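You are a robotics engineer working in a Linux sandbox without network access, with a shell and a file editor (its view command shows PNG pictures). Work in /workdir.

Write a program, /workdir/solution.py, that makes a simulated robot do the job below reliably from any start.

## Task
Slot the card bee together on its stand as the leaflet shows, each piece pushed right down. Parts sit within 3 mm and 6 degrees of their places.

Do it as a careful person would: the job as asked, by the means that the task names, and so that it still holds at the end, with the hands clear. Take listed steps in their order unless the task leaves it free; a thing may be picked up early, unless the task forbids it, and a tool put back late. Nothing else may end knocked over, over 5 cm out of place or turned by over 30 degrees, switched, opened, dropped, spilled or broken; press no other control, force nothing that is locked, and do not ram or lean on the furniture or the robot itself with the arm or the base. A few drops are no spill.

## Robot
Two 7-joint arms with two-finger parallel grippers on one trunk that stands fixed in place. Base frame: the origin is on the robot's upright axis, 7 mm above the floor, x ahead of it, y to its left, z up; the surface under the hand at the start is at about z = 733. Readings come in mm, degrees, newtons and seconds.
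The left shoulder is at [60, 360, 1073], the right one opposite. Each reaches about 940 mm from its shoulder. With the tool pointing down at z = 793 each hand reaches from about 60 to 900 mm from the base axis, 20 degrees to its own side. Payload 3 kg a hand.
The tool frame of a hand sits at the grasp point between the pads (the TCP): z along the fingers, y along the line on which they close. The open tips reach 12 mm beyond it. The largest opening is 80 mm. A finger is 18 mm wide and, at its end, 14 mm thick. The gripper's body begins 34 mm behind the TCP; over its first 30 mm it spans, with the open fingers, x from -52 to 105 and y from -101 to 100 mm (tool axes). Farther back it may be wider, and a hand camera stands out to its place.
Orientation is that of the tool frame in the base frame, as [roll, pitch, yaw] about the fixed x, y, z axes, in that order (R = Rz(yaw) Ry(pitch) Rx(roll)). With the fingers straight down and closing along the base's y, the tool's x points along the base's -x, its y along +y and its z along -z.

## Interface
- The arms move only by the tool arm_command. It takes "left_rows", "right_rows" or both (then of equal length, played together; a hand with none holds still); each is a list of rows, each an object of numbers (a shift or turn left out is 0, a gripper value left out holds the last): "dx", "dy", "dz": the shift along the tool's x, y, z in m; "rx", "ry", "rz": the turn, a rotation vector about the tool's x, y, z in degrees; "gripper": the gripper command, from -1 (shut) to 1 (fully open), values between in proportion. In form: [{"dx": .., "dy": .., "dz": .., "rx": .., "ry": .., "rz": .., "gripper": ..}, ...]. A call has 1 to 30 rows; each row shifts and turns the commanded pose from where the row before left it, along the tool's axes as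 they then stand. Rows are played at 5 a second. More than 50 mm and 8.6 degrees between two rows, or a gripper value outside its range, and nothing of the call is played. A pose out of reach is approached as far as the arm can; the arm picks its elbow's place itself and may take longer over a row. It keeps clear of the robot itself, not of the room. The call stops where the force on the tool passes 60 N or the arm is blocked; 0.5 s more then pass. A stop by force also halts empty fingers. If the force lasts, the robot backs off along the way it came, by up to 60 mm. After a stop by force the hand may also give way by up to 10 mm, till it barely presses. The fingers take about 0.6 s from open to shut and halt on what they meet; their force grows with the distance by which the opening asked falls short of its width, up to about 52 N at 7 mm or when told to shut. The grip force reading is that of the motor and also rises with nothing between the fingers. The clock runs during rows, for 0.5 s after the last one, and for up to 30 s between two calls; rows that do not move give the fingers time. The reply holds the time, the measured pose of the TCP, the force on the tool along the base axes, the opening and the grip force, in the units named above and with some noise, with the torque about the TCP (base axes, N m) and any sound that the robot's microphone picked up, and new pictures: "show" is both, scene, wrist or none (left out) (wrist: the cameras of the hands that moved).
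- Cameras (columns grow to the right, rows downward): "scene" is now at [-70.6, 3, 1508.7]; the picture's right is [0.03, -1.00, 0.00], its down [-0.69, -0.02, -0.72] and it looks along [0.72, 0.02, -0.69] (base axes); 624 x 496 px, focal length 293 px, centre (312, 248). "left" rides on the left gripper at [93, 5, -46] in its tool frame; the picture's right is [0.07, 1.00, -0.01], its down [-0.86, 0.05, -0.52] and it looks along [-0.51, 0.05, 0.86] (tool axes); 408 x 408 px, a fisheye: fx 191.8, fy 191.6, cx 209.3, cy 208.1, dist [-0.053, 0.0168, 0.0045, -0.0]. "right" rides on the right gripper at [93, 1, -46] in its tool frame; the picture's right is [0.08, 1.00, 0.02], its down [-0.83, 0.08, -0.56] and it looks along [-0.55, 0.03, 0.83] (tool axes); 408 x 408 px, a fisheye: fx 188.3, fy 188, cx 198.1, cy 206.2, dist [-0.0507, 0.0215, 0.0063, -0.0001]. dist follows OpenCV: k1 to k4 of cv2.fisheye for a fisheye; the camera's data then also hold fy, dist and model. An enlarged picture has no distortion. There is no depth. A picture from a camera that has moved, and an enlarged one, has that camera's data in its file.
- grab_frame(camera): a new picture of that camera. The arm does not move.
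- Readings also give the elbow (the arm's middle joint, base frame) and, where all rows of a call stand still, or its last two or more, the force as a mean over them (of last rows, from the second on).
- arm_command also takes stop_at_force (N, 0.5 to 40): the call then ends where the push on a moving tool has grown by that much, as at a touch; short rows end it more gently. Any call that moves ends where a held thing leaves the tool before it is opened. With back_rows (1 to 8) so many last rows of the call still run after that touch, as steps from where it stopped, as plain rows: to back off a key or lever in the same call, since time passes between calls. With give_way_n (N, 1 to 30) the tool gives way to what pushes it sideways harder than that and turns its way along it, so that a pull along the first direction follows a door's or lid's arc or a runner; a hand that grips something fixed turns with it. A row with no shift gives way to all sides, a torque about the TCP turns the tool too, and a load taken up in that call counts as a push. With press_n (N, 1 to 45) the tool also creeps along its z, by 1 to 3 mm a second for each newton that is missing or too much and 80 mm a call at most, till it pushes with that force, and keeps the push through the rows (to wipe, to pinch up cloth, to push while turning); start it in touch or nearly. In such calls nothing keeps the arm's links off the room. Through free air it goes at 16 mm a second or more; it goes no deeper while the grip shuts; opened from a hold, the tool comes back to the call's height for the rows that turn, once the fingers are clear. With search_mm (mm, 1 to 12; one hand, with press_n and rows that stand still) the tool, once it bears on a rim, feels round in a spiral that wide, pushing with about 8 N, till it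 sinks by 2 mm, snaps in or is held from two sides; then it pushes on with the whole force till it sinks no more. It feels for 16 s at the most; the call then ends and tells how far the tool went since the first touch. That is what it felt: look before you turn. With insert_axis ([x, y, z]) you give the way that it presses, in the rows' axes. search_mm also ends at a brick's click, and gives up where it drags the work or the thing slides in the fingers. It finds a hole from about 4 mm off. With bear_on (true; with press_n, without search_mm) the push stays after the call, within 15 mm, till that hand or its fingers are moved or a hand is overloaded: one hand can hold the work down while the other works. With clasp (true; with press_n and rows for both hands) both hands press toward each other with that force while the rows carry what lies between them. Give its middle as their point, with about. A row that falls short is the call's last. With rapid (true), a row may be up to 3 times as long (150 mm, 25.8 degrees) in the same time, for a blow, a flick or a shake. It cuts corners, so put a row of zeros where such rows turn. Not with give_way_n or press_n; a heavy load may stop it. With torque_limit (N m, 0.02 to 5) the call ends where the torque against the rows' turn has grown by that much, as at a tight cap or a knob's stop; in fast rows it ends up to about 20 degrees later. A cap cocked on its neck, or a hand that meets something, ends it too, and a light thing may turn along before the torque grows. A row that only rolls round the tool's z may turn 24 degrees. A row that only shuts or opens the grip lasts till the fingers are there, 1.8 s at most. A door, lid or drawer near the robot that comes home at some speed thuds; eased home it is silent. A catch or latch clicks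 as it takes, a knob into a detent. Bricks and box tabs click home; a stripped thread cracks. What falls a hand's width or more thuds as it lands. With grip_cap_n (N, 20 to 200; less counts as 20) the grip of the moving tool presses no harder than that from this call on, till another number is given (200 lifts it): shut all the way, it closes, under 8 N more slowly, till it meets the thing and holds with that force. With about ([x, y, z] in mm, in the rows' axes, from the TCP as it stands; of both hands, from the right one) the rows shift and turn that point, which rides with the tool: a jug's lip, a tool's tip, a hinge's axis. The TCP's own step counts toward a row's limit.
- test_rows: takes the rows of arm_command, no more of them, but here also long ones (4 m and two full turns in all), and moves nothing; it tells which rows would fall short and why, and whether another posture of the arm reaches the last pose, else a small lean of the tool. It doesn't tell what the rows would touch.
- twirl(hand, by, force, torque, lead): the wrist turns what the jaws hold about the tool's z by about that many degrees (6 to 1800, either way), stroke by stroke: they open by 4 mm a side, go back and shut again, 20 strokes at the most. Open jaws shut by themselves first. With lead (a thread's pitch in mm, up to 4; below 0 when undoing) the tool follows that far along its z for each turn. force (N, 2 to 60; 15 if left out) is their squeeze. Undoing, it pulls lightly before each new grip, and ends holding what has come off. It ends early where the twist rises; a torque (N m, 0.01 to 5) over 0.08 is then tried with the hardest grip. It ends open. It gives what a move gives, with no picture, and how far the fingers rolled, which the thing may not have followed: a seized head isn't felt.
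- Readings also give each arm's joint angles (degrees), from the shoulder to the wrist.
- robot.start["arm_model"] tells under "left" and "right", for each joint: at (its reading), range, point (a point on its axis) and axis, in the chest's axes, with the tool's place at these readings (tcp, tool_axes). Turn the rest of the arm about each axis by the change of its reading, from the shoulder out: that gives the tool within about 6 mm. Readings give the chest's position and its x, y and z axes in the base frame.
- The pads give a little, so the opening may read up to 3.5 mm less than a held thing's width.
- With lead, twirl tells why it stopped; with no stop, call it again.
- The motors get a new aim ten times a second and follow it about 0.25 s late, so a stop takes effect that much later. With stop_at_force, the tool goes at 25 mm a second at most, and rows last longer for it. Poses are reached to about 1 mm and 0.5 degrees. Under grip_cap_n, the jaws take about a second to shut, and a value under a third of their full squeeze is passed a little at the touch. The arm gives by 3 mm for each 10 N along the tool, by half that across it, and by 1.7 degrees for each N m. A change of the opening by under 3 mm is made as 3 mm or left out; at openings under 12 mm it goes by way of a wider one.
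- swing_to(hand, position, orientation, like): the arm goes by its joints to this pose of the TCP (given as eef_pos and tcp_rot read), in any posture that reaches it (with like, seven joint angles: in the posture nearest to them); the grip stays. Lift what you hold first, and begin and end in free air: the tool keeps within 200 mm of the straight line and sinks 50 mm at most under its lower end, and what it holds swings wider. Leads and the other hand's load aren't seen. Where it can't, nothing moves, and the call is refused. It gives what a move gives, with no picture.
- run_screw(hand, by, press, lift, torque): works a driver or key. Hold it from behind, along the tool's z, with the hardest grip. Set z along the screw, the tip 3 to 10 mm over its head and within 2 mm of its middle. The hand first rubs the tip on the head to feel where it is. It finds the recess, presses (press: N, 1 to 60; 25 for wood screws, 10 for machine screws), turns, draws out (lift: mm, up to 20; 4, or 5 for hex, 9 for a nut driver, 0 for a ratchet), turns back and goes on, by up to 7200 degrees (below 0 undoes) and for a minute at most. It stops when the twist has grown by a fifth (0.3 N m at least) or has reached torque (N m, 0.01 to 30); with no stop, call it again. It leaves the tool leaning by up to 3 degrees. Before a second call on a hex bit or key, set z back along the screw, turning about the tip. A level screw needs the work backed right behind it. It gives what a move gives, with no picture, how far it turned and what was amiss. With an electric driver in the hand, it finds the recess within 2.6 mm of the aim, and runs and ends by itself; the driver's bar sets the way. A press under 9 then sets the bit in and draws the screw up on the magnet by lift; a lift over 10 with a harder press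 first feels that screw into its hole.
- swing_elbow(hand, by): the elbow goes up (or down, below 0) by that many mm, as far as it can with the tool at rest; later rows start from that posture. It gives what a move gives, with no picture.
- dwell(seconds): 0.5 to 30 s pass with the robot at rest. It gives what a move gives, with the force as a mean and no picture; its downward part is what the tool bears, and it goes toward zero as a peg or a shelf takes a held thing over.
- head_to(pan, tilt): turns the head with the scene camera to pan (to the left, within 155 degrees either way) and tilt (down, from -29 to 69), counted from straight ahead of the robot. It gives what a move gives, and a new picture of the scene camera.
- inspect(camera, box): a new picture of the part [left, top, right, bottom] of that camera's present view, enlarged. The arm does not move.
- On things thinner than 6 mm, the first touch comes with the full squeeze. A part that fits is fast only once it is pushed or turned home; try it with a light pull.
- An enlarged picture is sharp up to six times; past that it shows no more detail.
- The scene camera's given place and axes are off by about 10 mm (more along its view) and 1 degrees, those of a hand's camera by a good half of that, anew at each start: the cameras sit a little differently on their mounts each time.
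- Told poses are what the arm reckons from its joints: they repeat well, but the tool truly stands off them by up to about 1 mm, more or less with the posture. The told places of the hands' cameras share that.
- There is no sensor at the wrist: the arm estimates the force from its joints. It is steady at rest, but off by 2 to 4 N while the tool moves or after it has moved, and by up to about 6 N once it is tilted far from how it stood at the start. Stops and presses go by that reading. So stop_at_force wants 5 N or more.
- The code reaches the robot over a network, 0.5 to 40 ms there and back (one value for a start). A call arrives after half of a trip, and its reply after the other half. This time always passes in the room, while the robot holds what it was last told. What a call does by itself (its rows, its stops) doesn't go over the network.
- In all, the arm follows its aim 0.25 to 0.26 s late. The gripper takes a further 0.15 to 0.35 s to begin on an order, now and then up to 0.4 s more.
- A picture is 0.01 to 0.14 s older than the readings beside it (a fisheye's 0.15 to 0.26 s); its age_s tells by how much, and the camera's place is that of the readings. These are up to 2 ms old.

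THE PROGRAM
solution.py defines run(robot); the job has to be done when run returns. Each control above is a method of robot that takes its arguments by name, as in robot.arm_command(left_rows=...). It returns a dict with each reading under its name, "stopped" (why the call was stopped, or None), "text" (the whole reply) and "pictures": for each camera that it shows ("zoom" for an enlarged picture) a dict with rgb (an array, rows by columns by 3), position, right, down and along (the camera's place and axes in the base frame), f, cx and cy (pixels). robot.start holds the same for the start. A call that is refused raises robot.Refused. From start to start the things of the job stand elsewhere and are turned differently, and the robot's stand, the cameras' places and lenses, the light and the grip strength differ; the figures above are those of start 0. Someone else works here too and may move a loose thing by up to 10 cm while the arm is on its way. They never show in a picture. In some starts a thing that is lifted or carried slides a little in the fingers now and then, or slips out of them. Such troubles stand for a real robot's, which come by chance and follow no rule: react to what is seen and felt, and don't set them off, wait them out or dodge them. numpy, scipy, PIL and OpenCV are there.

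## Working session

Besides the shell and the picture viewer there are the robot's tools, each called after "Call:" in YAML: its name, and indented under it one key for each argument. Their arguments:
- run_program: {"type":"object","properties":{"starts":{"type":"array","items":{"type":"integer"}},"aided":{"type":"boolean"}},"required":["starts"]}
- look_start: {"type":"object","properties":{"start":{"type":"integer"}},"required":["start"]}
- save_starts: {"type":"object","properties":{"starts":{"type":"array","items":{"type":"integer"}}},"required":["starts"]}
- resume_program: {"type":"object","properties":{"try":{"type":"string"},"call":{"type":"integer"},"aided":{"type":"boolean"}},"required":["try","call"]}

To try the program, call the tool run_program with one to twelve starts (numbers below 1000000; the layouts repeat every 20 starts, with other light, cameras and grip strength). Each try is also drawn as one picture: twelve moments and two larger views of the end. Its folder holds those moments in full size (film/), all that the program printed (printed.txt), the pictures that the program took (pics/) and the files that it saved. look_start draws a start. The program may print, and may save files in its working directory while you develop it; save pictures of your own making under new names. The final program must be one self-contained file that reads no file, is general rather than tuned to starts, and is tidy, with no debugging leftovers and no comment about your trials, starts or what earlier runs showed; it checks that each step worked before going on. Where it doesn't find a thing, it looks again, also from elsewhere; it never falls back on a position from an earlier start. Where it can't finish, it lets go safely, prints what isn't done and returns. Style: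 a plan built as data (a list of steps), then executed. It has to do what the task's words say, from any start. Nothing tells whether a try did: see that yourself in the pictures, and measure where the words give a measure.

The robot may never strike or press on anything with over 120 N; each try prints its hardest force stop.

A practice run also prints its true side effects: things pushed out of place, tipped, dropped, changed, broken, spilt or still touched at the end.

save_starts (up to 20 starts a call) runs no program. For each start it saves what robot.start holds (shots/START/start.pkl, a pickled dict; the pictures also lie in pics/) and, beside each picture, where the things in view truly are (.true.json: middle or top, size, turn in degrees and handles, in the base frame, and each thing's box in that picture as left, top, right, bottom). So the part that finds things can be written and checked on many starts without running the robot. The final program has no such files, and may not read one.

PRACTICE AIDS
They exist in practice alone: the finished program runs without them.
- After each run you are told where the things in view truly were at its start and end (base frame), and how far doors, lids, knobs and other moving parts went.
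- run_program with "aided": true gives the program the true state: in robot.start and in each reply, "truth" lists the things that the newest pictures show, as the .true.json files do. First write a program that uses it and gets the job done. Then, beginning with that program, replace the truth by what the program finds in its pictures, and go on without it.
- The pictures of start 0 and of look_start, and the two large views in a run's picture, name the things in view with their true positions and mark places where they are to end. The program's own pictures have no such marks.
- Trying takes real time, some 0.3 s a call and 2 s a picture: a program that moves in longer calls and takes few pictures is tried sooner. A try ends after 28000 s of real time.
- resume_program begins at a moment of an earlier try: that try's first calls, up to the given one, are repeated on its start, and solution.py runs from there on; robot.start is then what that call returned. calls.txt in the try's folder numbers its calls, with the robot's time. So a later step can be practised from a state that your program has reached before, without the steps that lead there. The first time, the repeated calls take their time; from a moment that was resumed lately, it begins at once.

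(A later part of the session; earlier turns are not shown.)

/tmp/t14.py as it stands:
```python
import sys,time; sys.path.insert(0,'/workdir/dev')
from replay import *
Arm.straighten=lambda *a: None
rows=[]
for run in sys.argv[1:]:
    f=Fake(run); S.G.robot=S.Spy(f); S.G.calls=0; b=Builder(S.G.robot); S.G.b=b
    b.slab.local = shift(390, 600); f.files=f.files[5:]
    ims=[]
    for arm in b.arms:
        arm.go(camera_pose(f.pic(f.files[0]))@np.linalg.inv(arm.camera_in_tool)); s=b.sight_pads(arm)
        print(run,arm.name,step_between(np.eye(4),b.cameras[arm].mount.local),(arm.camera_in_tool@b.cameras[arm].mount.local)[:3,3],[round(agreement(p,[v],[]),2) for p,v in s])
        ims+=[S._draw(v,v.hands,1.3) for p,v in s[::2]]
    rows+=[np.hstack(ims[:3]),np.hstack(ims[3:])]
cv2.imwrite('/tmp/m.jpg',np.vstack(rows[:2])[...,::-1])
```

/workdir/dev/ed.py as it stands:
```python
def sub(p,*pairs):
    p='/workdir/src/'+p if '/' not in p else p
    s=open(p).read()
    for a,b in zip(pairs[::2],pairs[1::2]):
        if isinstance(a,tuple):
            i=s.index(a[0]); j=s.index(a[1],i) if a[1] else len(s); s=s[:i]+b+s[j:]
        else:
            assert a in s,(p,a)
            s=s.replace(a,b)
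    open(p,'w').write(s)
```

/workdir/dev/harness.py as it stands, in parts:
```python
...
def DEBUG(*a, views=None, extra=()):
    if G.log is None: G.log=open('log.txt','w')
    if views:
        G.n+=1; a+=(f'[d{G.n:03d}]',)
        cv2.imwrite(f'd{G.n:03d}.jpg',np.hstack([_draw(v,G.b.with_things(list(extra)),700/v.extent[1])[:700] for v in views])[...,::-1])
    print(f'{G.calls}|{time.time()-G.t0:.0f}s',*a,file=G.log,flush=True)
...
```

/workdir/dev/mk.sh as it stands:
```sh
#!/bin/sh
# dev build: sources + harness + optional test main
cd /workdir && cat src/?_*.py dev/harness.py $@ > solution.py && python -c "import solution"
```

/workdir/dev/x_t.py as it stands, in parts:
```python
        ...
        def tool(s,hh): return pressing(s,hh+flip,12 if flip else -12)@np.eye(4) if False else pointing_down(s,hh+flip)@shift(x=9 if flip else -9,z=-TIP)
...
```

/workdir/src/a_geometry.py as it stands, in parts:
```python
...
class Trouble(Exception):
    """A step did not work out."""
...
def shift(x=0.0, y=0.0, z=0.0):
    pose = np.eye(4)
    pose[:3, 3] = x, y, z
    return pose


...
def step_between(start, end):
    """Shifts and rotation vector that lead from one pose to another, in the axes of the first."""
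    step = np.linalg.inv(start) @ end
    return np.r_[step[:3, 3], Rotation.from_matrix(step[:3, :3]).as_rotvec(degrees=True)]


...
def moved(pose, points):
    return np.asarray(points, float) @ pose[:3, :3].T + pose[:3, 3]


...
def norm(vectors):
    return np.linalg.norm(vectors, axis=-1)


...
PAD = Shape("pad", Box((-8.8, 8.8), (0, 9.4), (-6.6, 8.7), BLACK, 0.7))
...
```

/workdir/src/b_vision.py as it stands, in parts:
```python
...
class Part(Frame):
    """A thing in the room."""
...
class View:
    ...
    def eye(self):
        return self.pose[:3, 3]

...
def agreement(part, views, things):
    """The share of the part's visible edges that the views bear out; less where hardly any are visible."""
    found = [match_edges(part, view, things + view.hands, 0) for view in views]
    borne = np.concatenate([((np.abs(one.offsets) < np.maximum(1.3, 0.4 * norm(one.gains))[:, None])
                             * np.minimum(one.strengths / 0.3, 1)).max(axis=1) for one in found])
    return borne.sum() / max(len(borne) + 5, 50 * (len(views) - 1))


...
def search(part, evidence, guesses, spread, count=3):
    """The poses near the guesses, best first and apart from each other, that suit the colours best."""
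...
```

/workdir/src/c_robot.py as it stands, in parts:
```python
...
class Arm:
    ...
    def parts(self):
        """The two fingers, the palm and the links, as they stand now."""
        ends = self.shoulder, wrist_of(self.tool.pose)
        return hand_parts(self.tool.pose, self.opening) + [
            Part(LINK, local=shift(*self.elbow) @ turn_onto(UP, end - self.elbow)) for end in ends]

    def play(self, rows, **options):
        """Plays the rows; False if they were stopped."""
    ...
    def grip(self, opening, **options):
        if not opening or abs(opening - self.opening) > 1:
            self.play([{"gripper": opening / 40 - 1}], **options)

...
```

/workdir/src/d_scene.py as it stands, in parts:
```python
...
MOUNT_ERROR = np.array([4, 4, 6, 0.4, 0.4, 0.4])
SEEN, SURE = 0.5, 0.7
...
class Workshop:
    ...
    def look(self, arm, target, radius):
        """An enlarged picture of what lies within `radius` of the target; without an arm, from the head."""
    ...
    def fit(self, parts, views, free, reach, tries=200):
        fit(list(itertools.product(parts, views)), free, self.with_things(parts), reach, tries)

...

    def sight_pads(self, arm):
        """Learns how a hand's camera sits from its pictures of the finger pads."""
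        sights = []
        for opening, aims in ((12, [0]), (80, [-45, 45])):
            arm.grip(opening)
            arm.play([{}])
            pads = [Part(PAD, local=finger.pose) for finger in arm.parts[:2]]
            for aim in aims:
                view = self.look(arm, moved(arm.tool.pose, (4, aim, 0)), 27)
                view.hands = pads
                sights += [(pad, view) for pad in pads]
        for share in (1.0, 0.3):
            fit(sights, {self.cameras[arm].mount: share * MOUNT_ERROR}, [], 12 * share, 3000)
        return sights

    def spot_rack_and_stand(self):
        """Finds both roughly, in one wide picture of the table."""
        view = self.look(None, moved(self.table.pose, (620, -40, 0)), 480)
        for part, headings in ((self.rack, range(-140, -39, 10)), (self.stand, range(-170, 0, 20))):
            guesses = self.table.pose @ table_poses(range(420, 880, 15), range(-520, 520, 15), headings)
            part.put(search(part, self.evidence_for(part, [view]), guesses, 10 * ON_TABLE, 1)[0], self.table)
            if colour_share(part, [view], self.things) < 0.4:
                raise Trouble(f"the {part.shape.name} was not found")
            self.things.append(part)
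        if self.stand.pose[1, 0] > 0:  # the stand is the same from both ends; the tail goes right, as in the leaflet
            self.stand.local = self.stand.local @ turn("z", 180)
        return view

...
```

View /tmp/m.jpg

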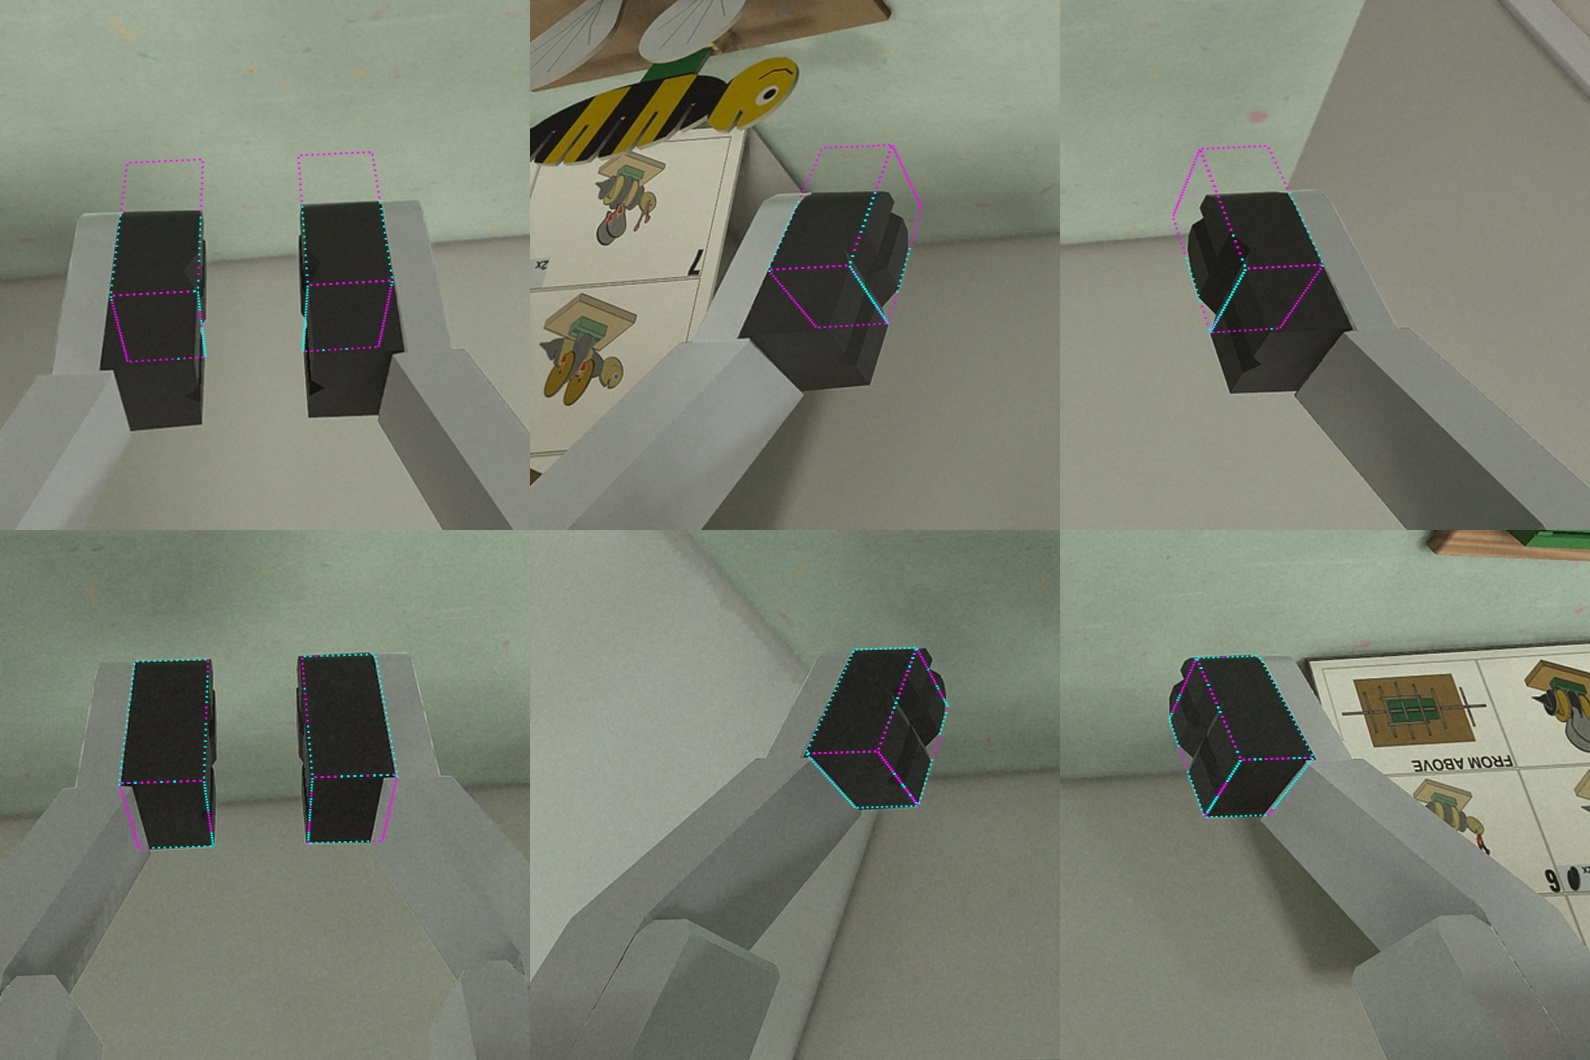

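```bash
cd /workdir && python3 - <<'E'
import sys; sys.path.insert(0,'dev')
from ed import sub
sub('d_scene.py',('    def sight_pads(self','    def spot_rack_and_stand'),'''    def sight_pads(self, arm):
        """Learns how a hand's camera sits from its pictures of the finger pads."""
        mount, sights, results = self.cameras[arm].mount, [], []
        for opening, aims in ((12, [0]), (80, [-45, 45])):
            arm.grip(opening)
            arm.play([{}])
            pads = [Part(PAD, local=finger.pose) for finger in arm.parts[:2]]
            for aim in moved(arm.tool.pose, [(4, y, 0) for y in aims]):
                view = self.look(arm, aim, 27)
                view.hands = pads
                sights += [(pad, view) for pad in pads if norm(pad.middle - aim) < 27]
        for guess in itertools.product((-5, 5), range(-12, 13, 4), (-12, 0, 12)):
            mount.local = shift(*guess)
            for share in (0.7, 0.3):
                fit(sights, {mount: share * MOUNT_ERROR}, [], 12 * share, 100)
            results.append((np.mean([agreement(pad, [view], []) for pad, view in sights]), mount.local))
        merit, mount.local = max(results, key=lambda result: result[0])
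        DEBUG('pads', arm.name, step_between(np.eye(4), mount.local), sorted(round(r[0], 2) for r in results)[::-1][:24:3])
        if merit < SEEN:
            raise Trouble(f"the {arm.name} hand's camera does not make out its fingers")
        return sights

''')
E
sh dev/mk.sh; sed -i 's/^        print(run.*$/        print(run[4:],end=" ")/; s/for p,v in s\[::2\]/for p,v in s[1:]/' /tmp/t14.py; export OMP_NUM_THREADS=1; (python3 /tmp/t14.py 021_start10{1,3,5,7,8} 021_start110 019_start41 019_start43 019_start47 > /tmp/o2 &  python3 /tmp/t14.py 030_start211 019_start45 030_start214 030_start209  030_start212 030_start215 030_start216; wait; cat /tmp/o2)
```

```text
8|3s pads left [  8.6   5.7 -14.4  -0.1   0.4  -0.7] [0.57, 0.57, 0.36, 0.19, 0.18, 0.17, 0.16, 0.13]
start211 16|5s pads right [ 3.   6.2  1.6 -0.3 -0.2  0.6] [0.69, 0.69, 0.69, 0.69, 0.68, 0.68, 0.66, 0.38]
start211 8|8s pads left [ 1.8 -7.2  4.5 -0.1  0.2  0.2] [0.72, 0.72, 0.72, 0.41, 0.4, 0.33, 0.29, 0.26]
start45 16|11s pads right [ 0.6 -0.  -1.5  0.1 -0.2 -0.2] [0.66, 0.65, 0.65, 0.65, 0.47, 0.42, 0.4, 0.36]
start45 8|13s pads left [3.3 6.3 6.  0.2 0.4 0. ] [0.64, 0.64, 0.64, 0.64, 0.62, 0.35, 0.27, 0.26]
start214 16|16s pads right [-0.9 -7.2  6.  -0.   0.6  0.3] [0.6, 0.59, 0.59, 0.59, 0.34, 0.33, 0.28, 0.26]
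start214 8|19s pads left [-2.   2.  -2.6  0.2  0.7 -0.9] [0.62, 0.61, 0.61, 0.61, 0.6, 0.6, 0.34, 0.26]
start209 16|21s pads right [-1.5 -2.7  3.2  0.   0.2  0.4] [0.64, 0.64, 0.63, 0.63, 0.63, 0.36, 0.34, 0.27]
start209 8|24s pads left [-1.7  0.4  6.   0.1 -0.2 -0.2] [0.73, 0.72, 0.72, 0.72, 0.71, 0.48, 0.4, 0.39]
start212 16|26s pads right [-1.1  4.6 -4.9 -0.1 -0.4 -0.3] [0.65, 0.64, 0.63, 0.63, 0.63, 0.63, 0.28, 0.27]
start212 8|29s pads left [ 2.4  7.7 19.2 -0.6 -0.2 -0.2] [0.74, 0.74, 0.73, 0.41, 0.34, 0.26, 0.26, 0.25]
start215 16|31s pads right [ 5.3  0.5  8.2 -0.1  0.3 -0.2] [0.71, 0.71, 0.71, 0.43, 0.37, 0.31, 0.29, 0.26]
start215 8|34s pads left [ 2.   3.9 12.5  0.1  0.2 -0.5] [0.65, 0.65, 0.65, 0.33, 0.3, 0.26, 0.26, 0.25]
start216 16|36s pads right [-3.1  2.6  0.3 -0.6 -0.1 -0.3] [0.63, 0.63, 0.63, 0.63, 0.63, 0.35, 0.27, 0.25]
start216 8|3s pads left [4.4 0.5 3.5 0.1 0.1 0.6] [0.72, 0.72, 0.72, 0.72, 0.43, 0.37, 0.3, 0.29]
start101 16|5s pads right [ 1.  -0.5 -6.3 -0.5  0.2 -0. ] [0.66, 0.65, 0.65, 0.65, 0.65, 0.65, 0.35, 0.28]
start101 8|8s pads left [-1.4  5.7 -6.7 -0.3 -0.4  0.3] [0.65, 0.65, 0.65, 0.65, 0.65, 0.44, 0.36, 0.31]
start103 16|10s pads right [-3.9  4.3  6.9  0.5  0.1 -0.2] [0.61, 0.61, 0.61, 0.32, 0.28, 0.25, 0.24, 0.24]
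start103 8|13s pads left [ 2.7 -6.7 -6.9  0.1 -0.5  0.3] [0.7, 0.7, 0.7, 0.7, 0.7, 0.45, 0.44, 0.33]
start105 16|16s pads right [ 0.7  1.6  9.5 -0.2 -0.2 -0.1] [0.63, 0.63, 0.63, 0.63, 0.63, 0.38, 0.36, 0.35]
start105 8|18s pads left [ 2.7  5.2 -0.3  0.2  0.2  0.2] [0.63, 0.63, 0.63, 0.63, 0.62, 0.36, 0.29, 0.27]
start107 16|21s pads right [-0.5  3.7  5.6  0.8  0.1  0.3] [0.68, 0.68, 0.68, 0.68, 0.68, 0.36, 0.36, 0.36]
start107 8|23s pads left [  5.7   2.5 -10.4  -0.5   0.1   0.1] [0.66, 0.66, 0.66, 0.33, 0.29, 0.26, 0.23, 0.18]
start108 16|26s pads right [ 1.7  2.5 -3.4 -0.1 -0.1  0.2] [0.72, 0.72, 0.72, 0.72, 0.72, 0.72, 0.72, 0.72]
start108 8|28s pads left [ 3.8 -1.7 -4.3 -0.2  0.3 -0.3] [0.63, 0.63, 0.63, 0.63, 0.43, 0.26, 0.22, 0.19]
start110 16|31s pads right [-0.3  2.6  7.9 -0.1  0.3 -0.4] [0.63, 0.63, 0.63, 0.63, 0.47, 0.43, 0.37, 0.35]
start110 8|34s pads left [ 1.4 -2.4  2.5  0.   1.2 -0.4] [0.72, 0.71, 0.71, 0.52, 0.42, 0.35, 0.32, 0.31]
start41 16|36s pads right [ 1.9  6.8 -1.1  0.7  0.   0. ] [0.63, 0.63, 0.63, 0.63, 0.63, 0.63, 0.36, 0.31]
start41 8|38s pads left [ 0.   0.2 -1.3  0.3 -0.4  0.2] [0.65, 0.65, 0.65, 0.65, 0.65, 0.64, 0.61, 0.37]
start43 16|41s pads right [ 3.4  2.5 -6.7 -0.  -0.3  0.1] [0.62, 0.62, 0.62, 0.62, 0.62, 0.6, 0.34, 0.25]
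start43 8|44s pads left [  1.2   0.9 -15.9  -0.2   0.5   0.5] [0.62, 0.62, 0.62, 0.4, 0.3, 0.3, 0.25, 0.22]
start47 16|47s pads right [ 0.5  2.3  6.2  0.1 -0.4 -0. ] [0.66, 0.66, 0.65, 0.65, 0.65, 0.39, 0.35, 0.28]
start47 
```

```bash
cd /workdir && python3 - <<'E'
import sys; sys.path.insert(0,'dev')
from ed import sub
sub('d_scene.py','range(-12, 13, 4), (-12, 0, 12))','range(-14, 15, 4), (-14, 0, 14))','if merit < SEEN:','if merit < 0.35:')
E
sh dev/mk.sh
```

```text
(no output)
```

Call:
run_program:
  starts: [300,301,302,303,304,305,306,307,318,319]

```text
start 300: the program ran to its end; ended at 628 s after 449 calls; force stops 0; side effects: none; picture: runs/032_start300/film.png
truly, at the start (base frame, mm): bee stand middle [772.0, -199.0, 748.0], turned -87.0 degrees; card bee body middle [773.0, 155.0, 782.0], turned -80.0 degrees; small black card disc middle [597.0, 191.0, 764.0], turned 106.0 degrees; yellow card disc middle [620.0, 110.0, 770.0], turned 106.0 degrees; large black card disc middle [608.0, 150.0, 774.0], turned 106.0 degrees; yellow card disc middle [643.0, 28.0, 770.0], turned 106.0 degrees; small black card disc middle [638.0, 57.0, 764.0], turned 113.0 degrees; card wing middle [690.0, 198.0, 779.0], turned -74.0 degrees; card wing middle [711.0, 121.0, 779.0], turned -74.0 degrees; card feeler piece middle [717.0, 16.0, 770.0], turned -79.0 degrees; bee parts rack middle [679.0, 112.0, 744.0], turned -74.0 degrees; crimper frame middle [943.0, -225.0, 1417.0], turned -84.0 degrees; bee leaflet middle [988.0, -88.0, 866.0], turned -85.0 degrees
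truly, at the end (base frame, mm): bee stand middle [491.0, -193.0, 748.0], turned -65.0 degrees; card bee body middle [491.0, -193.0, 788.0], turned -65.0 degrees; small black card disc middle [477.0, -163.0, 805.0], turned -65.0 degrees; yellow card disc middle [486.0, -183.0, 806.0], turned 115.0 degrees; large black card disc middle [496.0, -204.0, 806.0], turned 114.0 degrees; yellow card disc middle [506.0, -224.0, 806.0], turned -65.0 degrees; small black card disc middle [515.0, -245.0, 805.0], turned -65.0 degrees; card wing middle [510.0, -197.0, 851.0], turned -66.0 degrees; card wing middle [481.0, -210.0, 851.0], turned -65.0 degrees; card feeler piece middle [461.0, -128.0, 833.0], turned 118.0 degrees
rear yellow disc: the left arm fell short of its aim
rear small disc: the left arm fell short of its aim

start 301: the program ran to its end; ended at 865 s after 612 calls; force stops 0; side effects: none; picture: runs/032_start301/film.png
truly, at the start (base frame, mm): bee stand middle [718.0, -176.0, 765.0], turned -139.0 degrees; card bee body middle [787.0, 164.0, 800.0], turned -77.0 degrees; small black card disc middle [617.0, 218.0, 782.0], turned 103.0 degrees; yellow card disc middle [639.0, 143.0, 788.0], turned 108.0 degrees; large black card disc middle [627.0, 176.0, 792.0], turned 103.0 degrees; yellow card disc middle [657.0, 47.0, 788.0], turned 103.0 degrees; small black card disc middle [647.0, 90.0, 782.0], turned 103.0 degrees; card wing middle [714.0, 221.0, 797.0], turned -77.0 degrees; card wing middle [733.0, 140.0, 797.0], turned -77.0 degrees; card feeler piece middle [735.0, 22.0, 787.0], turned -75.0 degrees; bee parts rack middle [699.0, 132.0, 761.0], turned -77.0 degrees; crimper frame middle [893.0, -239.0, 1432.0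], turned -94.0 degrees
truly, at the end (base frame, mm): bee stand middle [503.0, -181.0, 765.0], turned -65.0 degrees; card bee body middle [502.0, -180.0, 806.0], turned -65.0 degrees; small black card disc middle [488.0, -149.0, 824.0], turned 115.0 degrees; yellow card disc middle [498.0, -170.0, 825.0], turned 115.0 degrees; large black card disc middle [508.0, -191.0, 825.0], turned 118.0 degrees; yellow card disc middle [517.0, -213.0, 825.0], turned 115.0 degrees; small black card disc middle [528.0, -234.0, 824.0], turned 115.0 degrees; card wing middle [522.0, -183.0, 871.0], turned -63.0 degrees; card wing middle [493.0, -199.0, 871.0], turned -62.0 degrees; card feeler piece middle [472.0, -113.0, 853.0], turned 115.0 degrees
rear yellow disc: the left arm was stopped on its way

start 302: the program ran to its end; ended at 632 s after 453 calls; force stops 0; side effects: none; picture: runs/032_start302/film.png
truly, at the start (base frame, mm): bee stand middle [724.0, -183.0, 755.0], turned -76.0 degrees; card bee body middle [858.0, 87.0, 789.0], turned -105.0 degrees; small black card disc middle [734.0, 221.0, 771.0], turned 72.0 degrees; yellow card disc middle [707.0, 139.0, 777.0], turned 72.0 degrees; large black card disc middle [721.0, 180.0, 781.0], turned 72.0 degrees; yellow card disc middle [688.0, 65.0, 777.0], turned 66.0 degrees; small black card disc middle [692.0, 110.0, 771.0], turned 62.0 degrees; card wing middle [817.0, 174.0, 786.0], turned -108.0 degrees; card wing middle [792.0, 96.0, 786.0], turned -108.0 degrees; card feeler piece middle [744.0, 2.0, 777.0], turned 69.0 degrees; bee parts rack middle [759.0, 107.0, 751.0], turned -108.0 degrees
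truly, at the end (base frame, mm): bee stand middle [592.0, -90.0, 755.0], turned -65.0 degrees; card bee body middle [591.0, -90.0, 795.0], turned -65.0 degrees; small black card disc middle [577.0, -59.0, 813.0], turned 115.0 degrees; yellow card disc middle [587.0, -80.0, 814.0], turned 115.0 degrees; large black card disc middle [597.0, -101.0, 814.0], turned 115.0 degrees; yellow card disc middle [606.0, -122.0, 814.0], turned 115.0 degrees; small black card disc middle [616.0, -143.0, 813.0], turned 115.0 degrees; card wing middle [611.0, -94.0, 860.0], turned -64.0 degrees; card wing middle [582.0, -108.0, 860.0], turned -65.0 degrees; card feeler piece middle [561.0, -24.0, 841.0], turned 115.0 degrees

start 303: the program ran to its end; ended at 645 s after 482 calls; force stops 0; side effects: none; picture: runs/032_start303/film.png
truly, at the start (base frame, mm): bee stand middle [666.0, -46.0, 747.0], turned -93.0 degrees; card bee body middle [720.0, 214.0, 782.0], turned -92.0 degrees; small black card disc middle [572.0, 315.0, 763.0], turned 99.0 degrees; yellow card disc middle [582.0, 218.0, 770.0], turned 92.0 degrees; large black card disc middle [579.0, 250.0, 773.0], turned 84.0 degrees; yellow card disc middle [585.0, 141.0, 770.0], turned 87.0 degrees; small black card disc middle [587.0, 165.0, 763.0], turned 98.0 degrees; card wing middle [673.0, 289.0, 779.0], turned -88.0 degrees; card wing middle [676.0, 207.0, 779.0], turned -88.0 degrees; card feeler piece middle [655.0, 93.0, 769.0], turned 92.0 degrees; bee parts rack middle [642.0, 206.0, 743.0], turned -88.0 degrees
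truly, at the end (base frame, mm): bee stand middle [531.0, -150.0, 747.0], turned -64.0 degrees; card bee body middle [531.0, -149.0, 787.0], turned -64.0 degrees; small black card disc middle [516.0, -119.0, 805.0], turned -65.0 degrees; yellow card disc middle [526.0, -140.0, 806.0], turned 116.0 degrees; large black card disc middle [536.0, -161.0, 806.0], turned 114.0 degrees; yellow card disc middle [546.0, -182.0, 806.0], turned 116.0 degrees; small black card disc middle [556.0, -202.0, 805.0], turned -64.0 degrees; card wing middle [551.0, -154.0, 852.0], turned -67.0 degrees; card wing middle [521.0, -167.0, 852.0], turned -67.0 degrees; card feeler piece middle [500.0, -84.0, 834.0], turned 114.0 degrees
large disc onto the middle: the left arm was stopped on its way

start 304: the program ran to its end; ended at 1110 s after 742 calls; force stops 0; side effects: none; picture: runs/032_start304/film.png
truly, at the start (base frame, mm): bee stand middle [653.0, -367.0, 753.0], turned -61.0 degrees; card bee body middle [825.0, -108.0, 789.0], turned -105.0 degrees; small black card disc middle [663.0, 2.0, 770.0], turned 84.0 degrees; yellow card disc middle [654.0, -88.0, 777.0], turned 84.0 degrees; large black card disc middle [656.0, -34.0, 781.0], turned 83.0 degrees; yellow card disc middle [645.0, -179.0, 777.0], turned 84.0 degrees; small black card disc middle [649.0, -134.0, 770.0], turned -95.0 degrees; card wing middle [758.0, -27.0, 786.0], turned -96.0 degrees; card wing middle [750.0, -113.0, 786.0], turned -96.0 degrees; card feeler piece middle [709.0, -244.0, 776.0], turned 65.0 degrees; bee parts rack middle [715.0, -110.0, 749.0], turned -96.0 degrees
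truly, at the end (base frame, mm): bee stand middle [491.0, -191.0, 753.0], turned -65.0 degrees; card bee body middle [490.0, -190.0, 795.0], turned -65.0 degrees; small black card disc middle [475.0, -158.0, 815.0], turned 115.0 degrees; yellow card disc middle [485.0, -180.0, 815.0], turned -65.0 degrees; large black card disc middle [496.0, -202.0, 815.0], turned 115.0 degrees; yellow card disc middle [506.0, -224.0, 815.0], turned 115.0 degrees; small black card disc middle [516.0, -246.0, 815.0], turned -65.0 degrees; card wing middle [480.0, -210.0, 863.0], turned 115.0 degrees; card wing middle [511.0, -195.0, 863.0], turned -64.0 degrees; card feeler piece middle [458.0, -122.0, 844.0], turned 115.0 degrees
set out the stand: the stand's block is not between the fingers
front yellow disc: the left arm was stopped on its way
feelers onto the head: the left arm was stopped on its way
far wing: the left arm was stopped on its way

start 305: the program ran to its end; ended at 666 s after 500 calls; force stops 0; side effects: none; picture: runs/032_start305/film.png
truly, at the start (base frame, mm): bee stand middle [646.0, -96.0, 747.0], turned -96.0 degrees; card bee body middle [696.0, 231.0, 780.0], turned -76.0 degrees; small black card disc middle [542.0, 269.0, 762.0], turned 89.0 degrees; yellow card disc middle [554.0, 200.0, 769.0], turned 104.0 degrees; large black card disc middle [544.0, 241.0, 772.0], turned 104.0 degrees; yellow card disc middle [582.0, 108.0, 769.0], turned 99.0 degrees; small black card disc middle [570.0, 148.0, 762.0], turned 98.0 degrees; card wing middle [626.0, 285.0, 777.0], turned -76.0 degrees; card wing middle [644.0, 208.0, 777.0], turned -76.0 degrees; card feeler piece middle [654.0, 107.0, 768.0], turned 108.0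 degrees; bee parts rack middle [613.0, 200.0, 743.0], turned -76.0 degrees
truly, at the end (base frame, mm): bee stand middle [500.0, -189.0, 747.0], turned -65.0 degrees; card bee body middle [500.0, -188.0, 786.0], turned -65.0 degrees; small black card disc middle [486.0, -159.0, 803.0], turned 115.0 degrees; yellow card disc middle [496.0, -179.0, 804.0], turned 115.0 degrees; large black card disc middle [505.0, -199.0, 804.0], turned 115.0 degrees; yellow card disc middle [515.0, -219.0, 804.0], turned 115.0 degrees; small black card disc middle [524.0, -239.0, 803.0], turned -65.0 degrees; card wing middle [519.0, -192.0, 848.0], turned -64.0 degrees; card wing middle [490.0, -205.0, 848.0], turned -64.0 degrees; card feeler piece middle [470.0, -125.0, 830.0], turned -65.0 degrees
far wing: the wing is not where it was
far wing: the wing is not where it was

start 306: the program ran to its end; ended at 712 s after 500 calls; force stops 0; side effects: none; picture: runs/032_start306/film.png
truly, at the start (base frame, mm): bee stand middle [757.0, -151.0, 753.0], turned -99.0 degrees; card bee body middle [847.0, 178.0, 789.0], turned -79.0 degrees; small black card disc middle [661.0, 232.0, 770.0], turned 105.0 degrees; yellow card disc middle [684.0, 144.0, 776.0], turned 105.0 degrees; large black card disc middle [664.0, 198.0, 780.0], turned 109.0 degrees; yellow card disc middle [707.0, 57.0, 776.0], turned 105.0 degrees; small black card disc middle [695.0, 100.0, 770.0], turned 105.0 degrees; card wing middle [760.0, 237.0, 786.0], turned -75.0 degrees; card wing middle [782.0, 154.0, 786.0], turned -75.0 degrees; card feeler piece middle [787.0, 33.0, 776.0], turned -75.0 degrees; bee parts rack middle [748.0, 145.0, 749.0], turned -75.0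 degrees
truly, at the end (base frame, mm): bee stand middle [612.0, -60.0, 753.0], turned -65.0 degrees; card bee body middle [611.0, -59.0, 795.0], turned -65.0 degrees; small black card disc middle [596.0, -28.0, 814.0], turned 115.0 degrees; yellow card disc middle [606.0, -50.0, 814.0], turned 115.0 degrees; large black card disc middle [617.0, -71.0, 815.0], turned 112.0 degrees; yellow card disc middle [626.0, -93.0, 814.0], turned 114.0 degrees; small black card disc middle [636.0, -115.0, 814.0], turned 115.0 degrees; card wing middle [633.0, -65.0, 862.0], turned -68.0 degrees; card wing middle [600.0, -78.0, 862.0], turned -68.0 degrees; card feeler piece middle [580.0, 9.0, 843.0], turned 115.0 degrees
feelers onto the head: the left arm was stopped on its way

start 307: the program ran to its end; ended at 629 s after 451 calls; force stops 0; side effects: none; picture: runs/032_start307/film.png
truly, at the start (base frame, mm): bee stand middle [651.0, -301.0, 751.0], turned -99.0 degrees; card bee body middle [758.0, 7.0, 789.0], turned -94.0 degrees; small black card disc middle [598.0, 120.0, 769.0], turned 86.0 degrees; yellow card disc middle [591.0, 23.0, 776.0], turned 86.0 degrees; large black card disc middle [594.0, 72.0, 780.0], turned 86.0 degrees; yellow card disc middle [584.0, -73.0, 776.0], turned 86.0 degrees; small black card disc middle [585.0, -34.0, 769.0], turned 83.0 degrees; card wing middle [700.0, 91.0, 786.0], turned -94.0 degrees; card wing middle [693.0, 0.0, 786.0], turned -94.0 degrees; card feeler piece middle [659.0, -114.0, 775.0], turned 90.0 degrees; bee parts rack middle [656.0, 3.0, 746.0], turned -94.0 degrees; bee leaflet middle [907.0, -232.0, 866.0], turned -91.0 degrees
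truly, at the end (base frame, mm): bee stand middle [491.0, -180.0, 751.0], turned -66.0 degrees; card bee body middle [490.0, -179.0, 796.0], turned -66.0 degrees; small black card disc middle [475.0, -145.0, 816.0], turned 114.0 degrees; yellow card disc middle [486.0, -168.0, 816.0], turned 114.0 degrees; large black card disc middle [496.0, -192.0, 817.0], turned 114.0 degrees; yellow card disc middle [506.0, -215.0, 816.0], turned 115.0 degrees; small black card disc middle [517.0, -239.0, 816.0], turned 113.0 degrees; card wing middle [513.0, -184.0, 867.0], turned -67.0 degrees; card wing middle [480.0, -198.0, 867.0], turned -66.0 degrees; card feeler piece middle [457.0, -106.0, 847.0], turned 112.0 degrees

start 318: the program ran to its end; ended at 555 s after 404 calls; force stops 0; side effects: none; picture: runs/032_start318/film.png
truly, at the start (base frame, mm): bee stand middle [645.0, -124.0, 755.0], turned -62.0 degrees; card bee body middle [691.0, 213.0, 791.0], turned -73.0 degrees; small black card disc middle [517.0, 242.0, 772.0], turned 89.0 degrees; yellow card disc middle [540.0, 171.0, 779.0], turned -73.0 degrees; large black card disc middle [527.0, 214.0, 783.0], turned 107.0 degrees; yellow card disc middle [573.0, 76.0, 779.0], turned 111.0 degrees; small black card disc middle [553.0, 128.0, 772.0], turned -73.0 degrees; card wing middle [612.0, 266.0, 788.0], turned -73.0 degrees; card wing middle [637.0, 185.0, 788.0], turned -73.0 degrees; card feeler piece middle [642.0, 75.0, 778.0], turned 122.0 degrees; bee parts rack middle [603.0, 175.0, 751.0], turned -73.0 degrees; crimper frame middle [850.0, -159.0, 1421.0], turned -86.0 degrees; top plate middle [824.0, -354.0, 1384.0], turned -86.0 degrees; bee leaflet middle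 [921.0, -11.0, 872.0], turned -87.0 degrees; upper roller middle [894.0, -344.0, 1393.0], turned -43.0 degrees
truly, at the end (base frame, mm): bee stand middle [482.0, -202.0, 755.0], turned -65.0 degrees; card bee body middle [482.0, -201.0, 797.0], turned -65.0 degrees; small black card disc middle [467.0, -169.0, 816.0], turned -65.0 degrees; yellow card disc middle [477.0, -191.0, 817.0], turned 115.0 degrees; large black card disc middle [487.0, -213.0, 817.0], turned 116.0 degrees; yellow card disc middle [497.0, -235.0, 817.0], turned -65.0 degrees; small black card disc middle [507.0, -256.0, 816.0], turned -65.0 degrees; card wing middle [503.0, -205.0, 864.0], turned -64.0 degrees; card wing middle [472.0, -220.0, 864.0], turned -64.0 degrees; card feeler piece middle [451.0, -133.0, 845.0], turned -65.0 degrees

start 319: the program ran to its end; ended at 616 s after 446 calls; force stops 0; side effects: none; picture: runs/032_start319/film.png
truly, at the start (base frame, mm): bee stand middle [722.0, -170.0, 755.0], turned -117.0 degrees; card bee body middle [790.0, 119.0, 792.0], turned -92.0 degrees; small black card disc middle [636.0, 220.0, 772.0], turned 88.0 degrees; yellow card disc middle [632.0, 129.0, 779.0], turned 88.0 degrees; large black card disc middle [636.0, 184.0, 783.0], turned 85.0 degrees; yellow card disc middle [628.0, 39.0, 779.0], turned 88.0 degrees; small black card disc middle [630.0, 84.0, 772.0], turned 88.0 degrees; card wing middle [733.0, 196.0, 789.0], turned -92.0 degrees; card wing middle [729.0, 110.0, 789.0], turned -92.0 degrees; card feeler piece middle [699.0, -8.0, 778.0], turned 89.0 degrees; bee parts rack middle [694.0, 112.0, 751.0], turned -92.0 degrees
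truly, at the end (base frame, mm): bee stand middle [551.0, -132.0, 755.0], turned -65.0 degrees; card bee body middle [550.0, -131.0, 798.0], turned -65.0 degrees; small black card disc middle [535.0, -99.0, 817.0], turned 114.0 degrees; yellow card disc middle [545.0, -121.0, 817.0], turned 115.0 degrees; large black card disc middle [555.0, -143.0, 817.0], turned 116.0 degrees; yellow card disc middle [565.0, -165.0, 817.0], turned 115.0 degrees; small black card disc middle [575.0, -187.0, 817.0], turned 115.0 degrees; card wing middle [570.0, -136.0, 865.0], turned -64.0 degrees; card wing middle [540.0, -151.0, 865.0], turned -63.0 degrees; card feeler piece middle [518.0, -62.0, 846.0], turned 113.0 degrees
```

View /workdir/runs/032_start304/film.png

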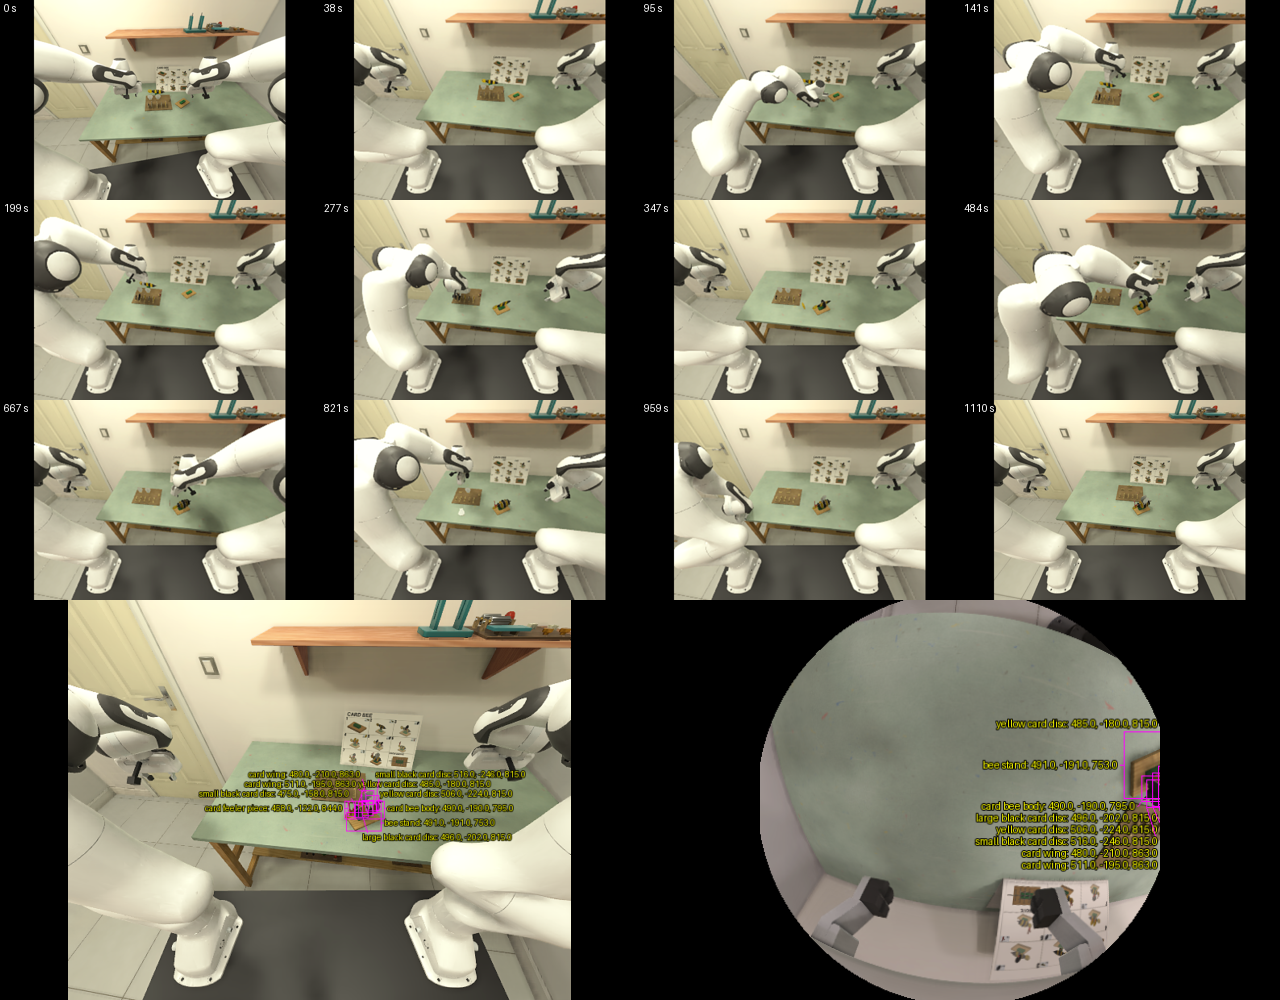

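```bash
cd /workdir && for n in 300 305; do echo "== $n"; grep -B3 TROUBLE runs/032_start$n/log.txt | sed 's/left joints allow a turn about the tool.s z of//; s/  */ /g' | cut -c1-330; done; grep -h "felt" runs/032*/log.txt | awk '{printf "%.1f ", $3}'; grep -h " sink " runs/032*/log.txt | awk -F'[][]' '{split($2,a," "); if (a[3]>3.5) print}'
```

```text
== 300
174|351s take yellow disc [ 0.5 0. -0. 0.9 -0.1 0.5] [-0.1 0. 0.3 -0.6 -0. -0.4] [-0. 0.1 -0.1] [0.87, 0.87] 25 [d015]
178|355s route [[624.0, 22.0, 85.0], [654.0, -84.0, 85.0], [524.0, -215.0, 183.0]]
180|364s ! arm_command {} left hand out of reach, approached as far as the arm can: row 20 (row 20: the arm is stretched; short by 5.0 mm and 4.0 degrees) : [170.0, -160.0] [598.8, -138.0, 860.5] [-0.1, 0.3, 0.6] 2.1 [179.8, -25.7, 94.8] [48.4, 73.3, -3.4, 30.1, -12.6, 96.9, -37.7]
181|367s TROUBLE the left arm fell short of its aim
--
270|544s route [[621.0, 49.0, 74.0], [538.0, 13.0, 74.0], [576.0, -103.0, 99.0], [533.0, -236.0, 173.0]]
272|556s ! arm_command {} left hand out of reach, approached as far as the arm can: row 27 (row 27: the arm is stretched; short by 5.0 mm and 5.0 degrees) : [190.0, -140.0] [555.2, -163.2, 867.8] [-0.9, 0.6, 1.5] 2.1 [179.8, -25.2, 106.6] [47.3, 76.2, 10.4, 23.2, -19.9, 104.3, -22.5]
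273|558s ! arm_command {} left hand out of reach, approached as far as the arm can: row 1 (row 1: the arm is stretched; short by 3.0 mm and 3.0 degrees) : [190.0, -140.0] [552.9, -163.4, 869.0] [-1.2, 0.3, 1.0] 2.1 [180.0, -25.0, 109.7] [46.8, 73.8, 9.3, 27.3, -17.2, 102.9, -19.3]
273|558s TROUBLE the left arm fell short of its aim
== 305
329|603s inspected [d031]
329|603s ===== far wing 
337|611s take wing [-0.2 0.9 -0. -1.5 0.3 -0.6] [ 0.1 1.1 0.5 -0. 0.1 -1.1] [ 1.3 -0. 0.1] [0.71, 0.54] 3 [d032]
337|611s TROUBLE the wing is not where it was
--
367|648s ===== far wing 
370|651s post [ 0.9 0.5 -1.1] 0.8037583 [d035]
378|658s take wing [ 0.6 0.1 -0.1 -0.8 0.3 -0.2] [ 0.4 1.3 0.1 0.2 -0. -0.4] [ 1.2 -0.1 0. ] [0.69, 0.6] 2 [d036]
378|658s TROUBLE the wing is not where it was
-0.2 0.4 0.8 -1.1 -0.3 0.0 -0.8 -0.7 0.1 -0.6 164|325s sink [ 0.8 -0.5  3.6 -0.3 -0.2  0.1]
```

View /workdir/runs/032_start305/d032.jpg

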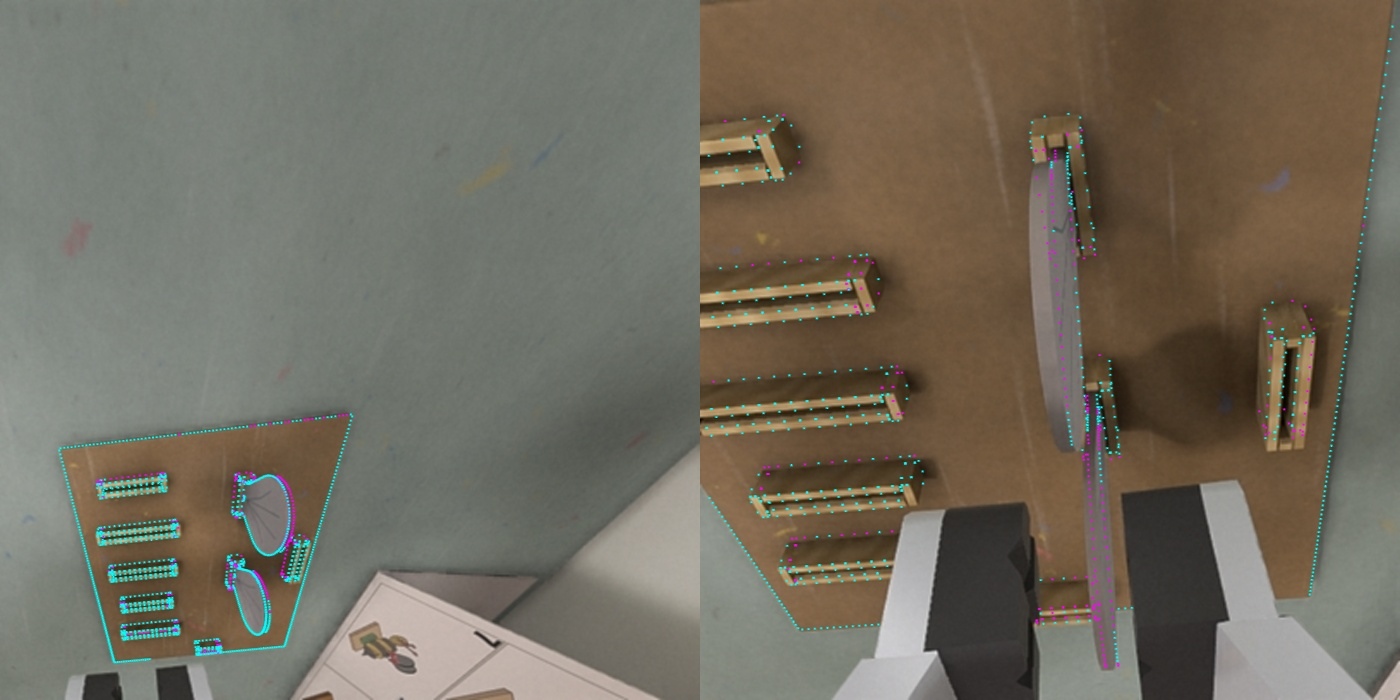

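```bash
cd /workdir && python3 - <<'E'
import re,glob,collections,numpy as np
D=collections.defaultdict(list)
for f in glob.glob('runs/03[02]*/log.txt'):
    step=''
    for l in open(f):
        if '=====' in l: step=l.split('=====')[1].split('(')[0].strip()
        m=re.search(r's (take) (.*?) \[.*\[([\d.]+), ([\d.]+)\]',l)
        if m: D['take '+m[2]+' aslant'].append(float(m[3])); D['take '+m[2]+' close'].append(float(m[4]))
        m=re.search(r's sight .*\[([\d.]+), ([\d.]+), ([\d.]+), ([\d.]+)\]',l)
        if m: D['sight host '+step[-11:]].append((float(m[1])+float(m[2]))/2); D['sight piece '+step[-11:]].append((2*float(m[3])+float(m[4]))/3)
        m=re.search(r's seated .*\[([\d., ]+)\] \[d',l)
        if m: D['seated'].append(min(map(float,m[1].split(','))))
        m=re.search(r's   bee (.*?) \[.*\] ([\d.]+)',l)
        if m: D['bee '+m[1]].append(float(m[2]))
for k in sorted(D): print(k,len(D[k]),np.round(sorted(D[k])[:4],2),np.median(D[k]).round(2))
E
```

```text
bee body 30 [0.77 0.78 0.78 0.79] 0.82
bee feeler piece 30 [0.85 0.85 0.86 0.86] 0.88
bee large black disc 30 [0.9 0.9 0.9 0.9] 0.92
bee small black disc 60 [0.82 0.84 0.84 0.84] 0.92
bee wing 30 [0.76 0.77 0.8  0.81] 0.84
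bee yellow disc 60 [0.87 0.87 0.87 0.88] 0.9
seated 139 [0.05 0.53 0.62 0.69] 0.8
sight host  small disc 60 [0.79 0.8  0.81 0.82] 0.88
sight host  the middle 30 [0.85 0.86 0.87 0.87] 0.89
sight host far wing 28 [0.89 0.9  0.9  0.9 ] 0.92
sight host near wing 28 [0.88 0.88 0.9  0.9 ] 0.92
sight host o the stand 32 [0.62 0.63 0.84 0.86] 0.9
sight host to the head 28 [0.81 0.82 0.82 0.82] 0.85
sight host yellow disc 60 [0.84 0.84 0.85 0.86] 0.9
sight piece  small disc 60 [0.82 0.83 0.83 0.84] 0.9
sight piece  the middle 30 [0.89 0.89 0.9  0.9 ] 0.92
sight piece far wing 28 [0.85 0.86 0.87 0.87] 0.9
sight piece near wing 28 [0.83 0.83 0.83 0.83] 0.89
sight piece o the stand 32 [0.87 0.88 0.89 0.89] 0.91
sight piece to the head 28 [0.76 0.78 0.78 0.78] 0.86
sight piece yellow disc 60 [0.77 0.78 0.79 0.8 ] 0.86
take body aslant 16 [0.78 0.8  0.81 0.83] 0.85
take body close 16 [0.7  0.81 0.83 0.83] 0.88
take feeler piece aslant 17 [0.66 0.68 0.71 0.8 ] 0.89
take feeler piece close 17 [0.78 0.8  0.81 0.82] 0.9
take large black disc aslant 16 [0.87 0.88 0.89 0.92] 0.94
take large black disc close 16 [0.81 0.82 0.82 0.88] 0.92
take small black disc aslant 33 [0.79 0.79 0.8  0.82] 0.89
take small black disc close 33 [0.81 0.86 0.86 0.87] 0.91
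take wing aslant 30 [0.63 0.63 0.69 0.69] 0.84
take wing close 30 [0.54 0.6  0.6  0.69] 0.84
take yellow disc aslant 33 [0.72 0.76 0.81 0.81] 0.88
take yellow disc close 33 [0.76 0.79 0.81 0.81] 0.92
```

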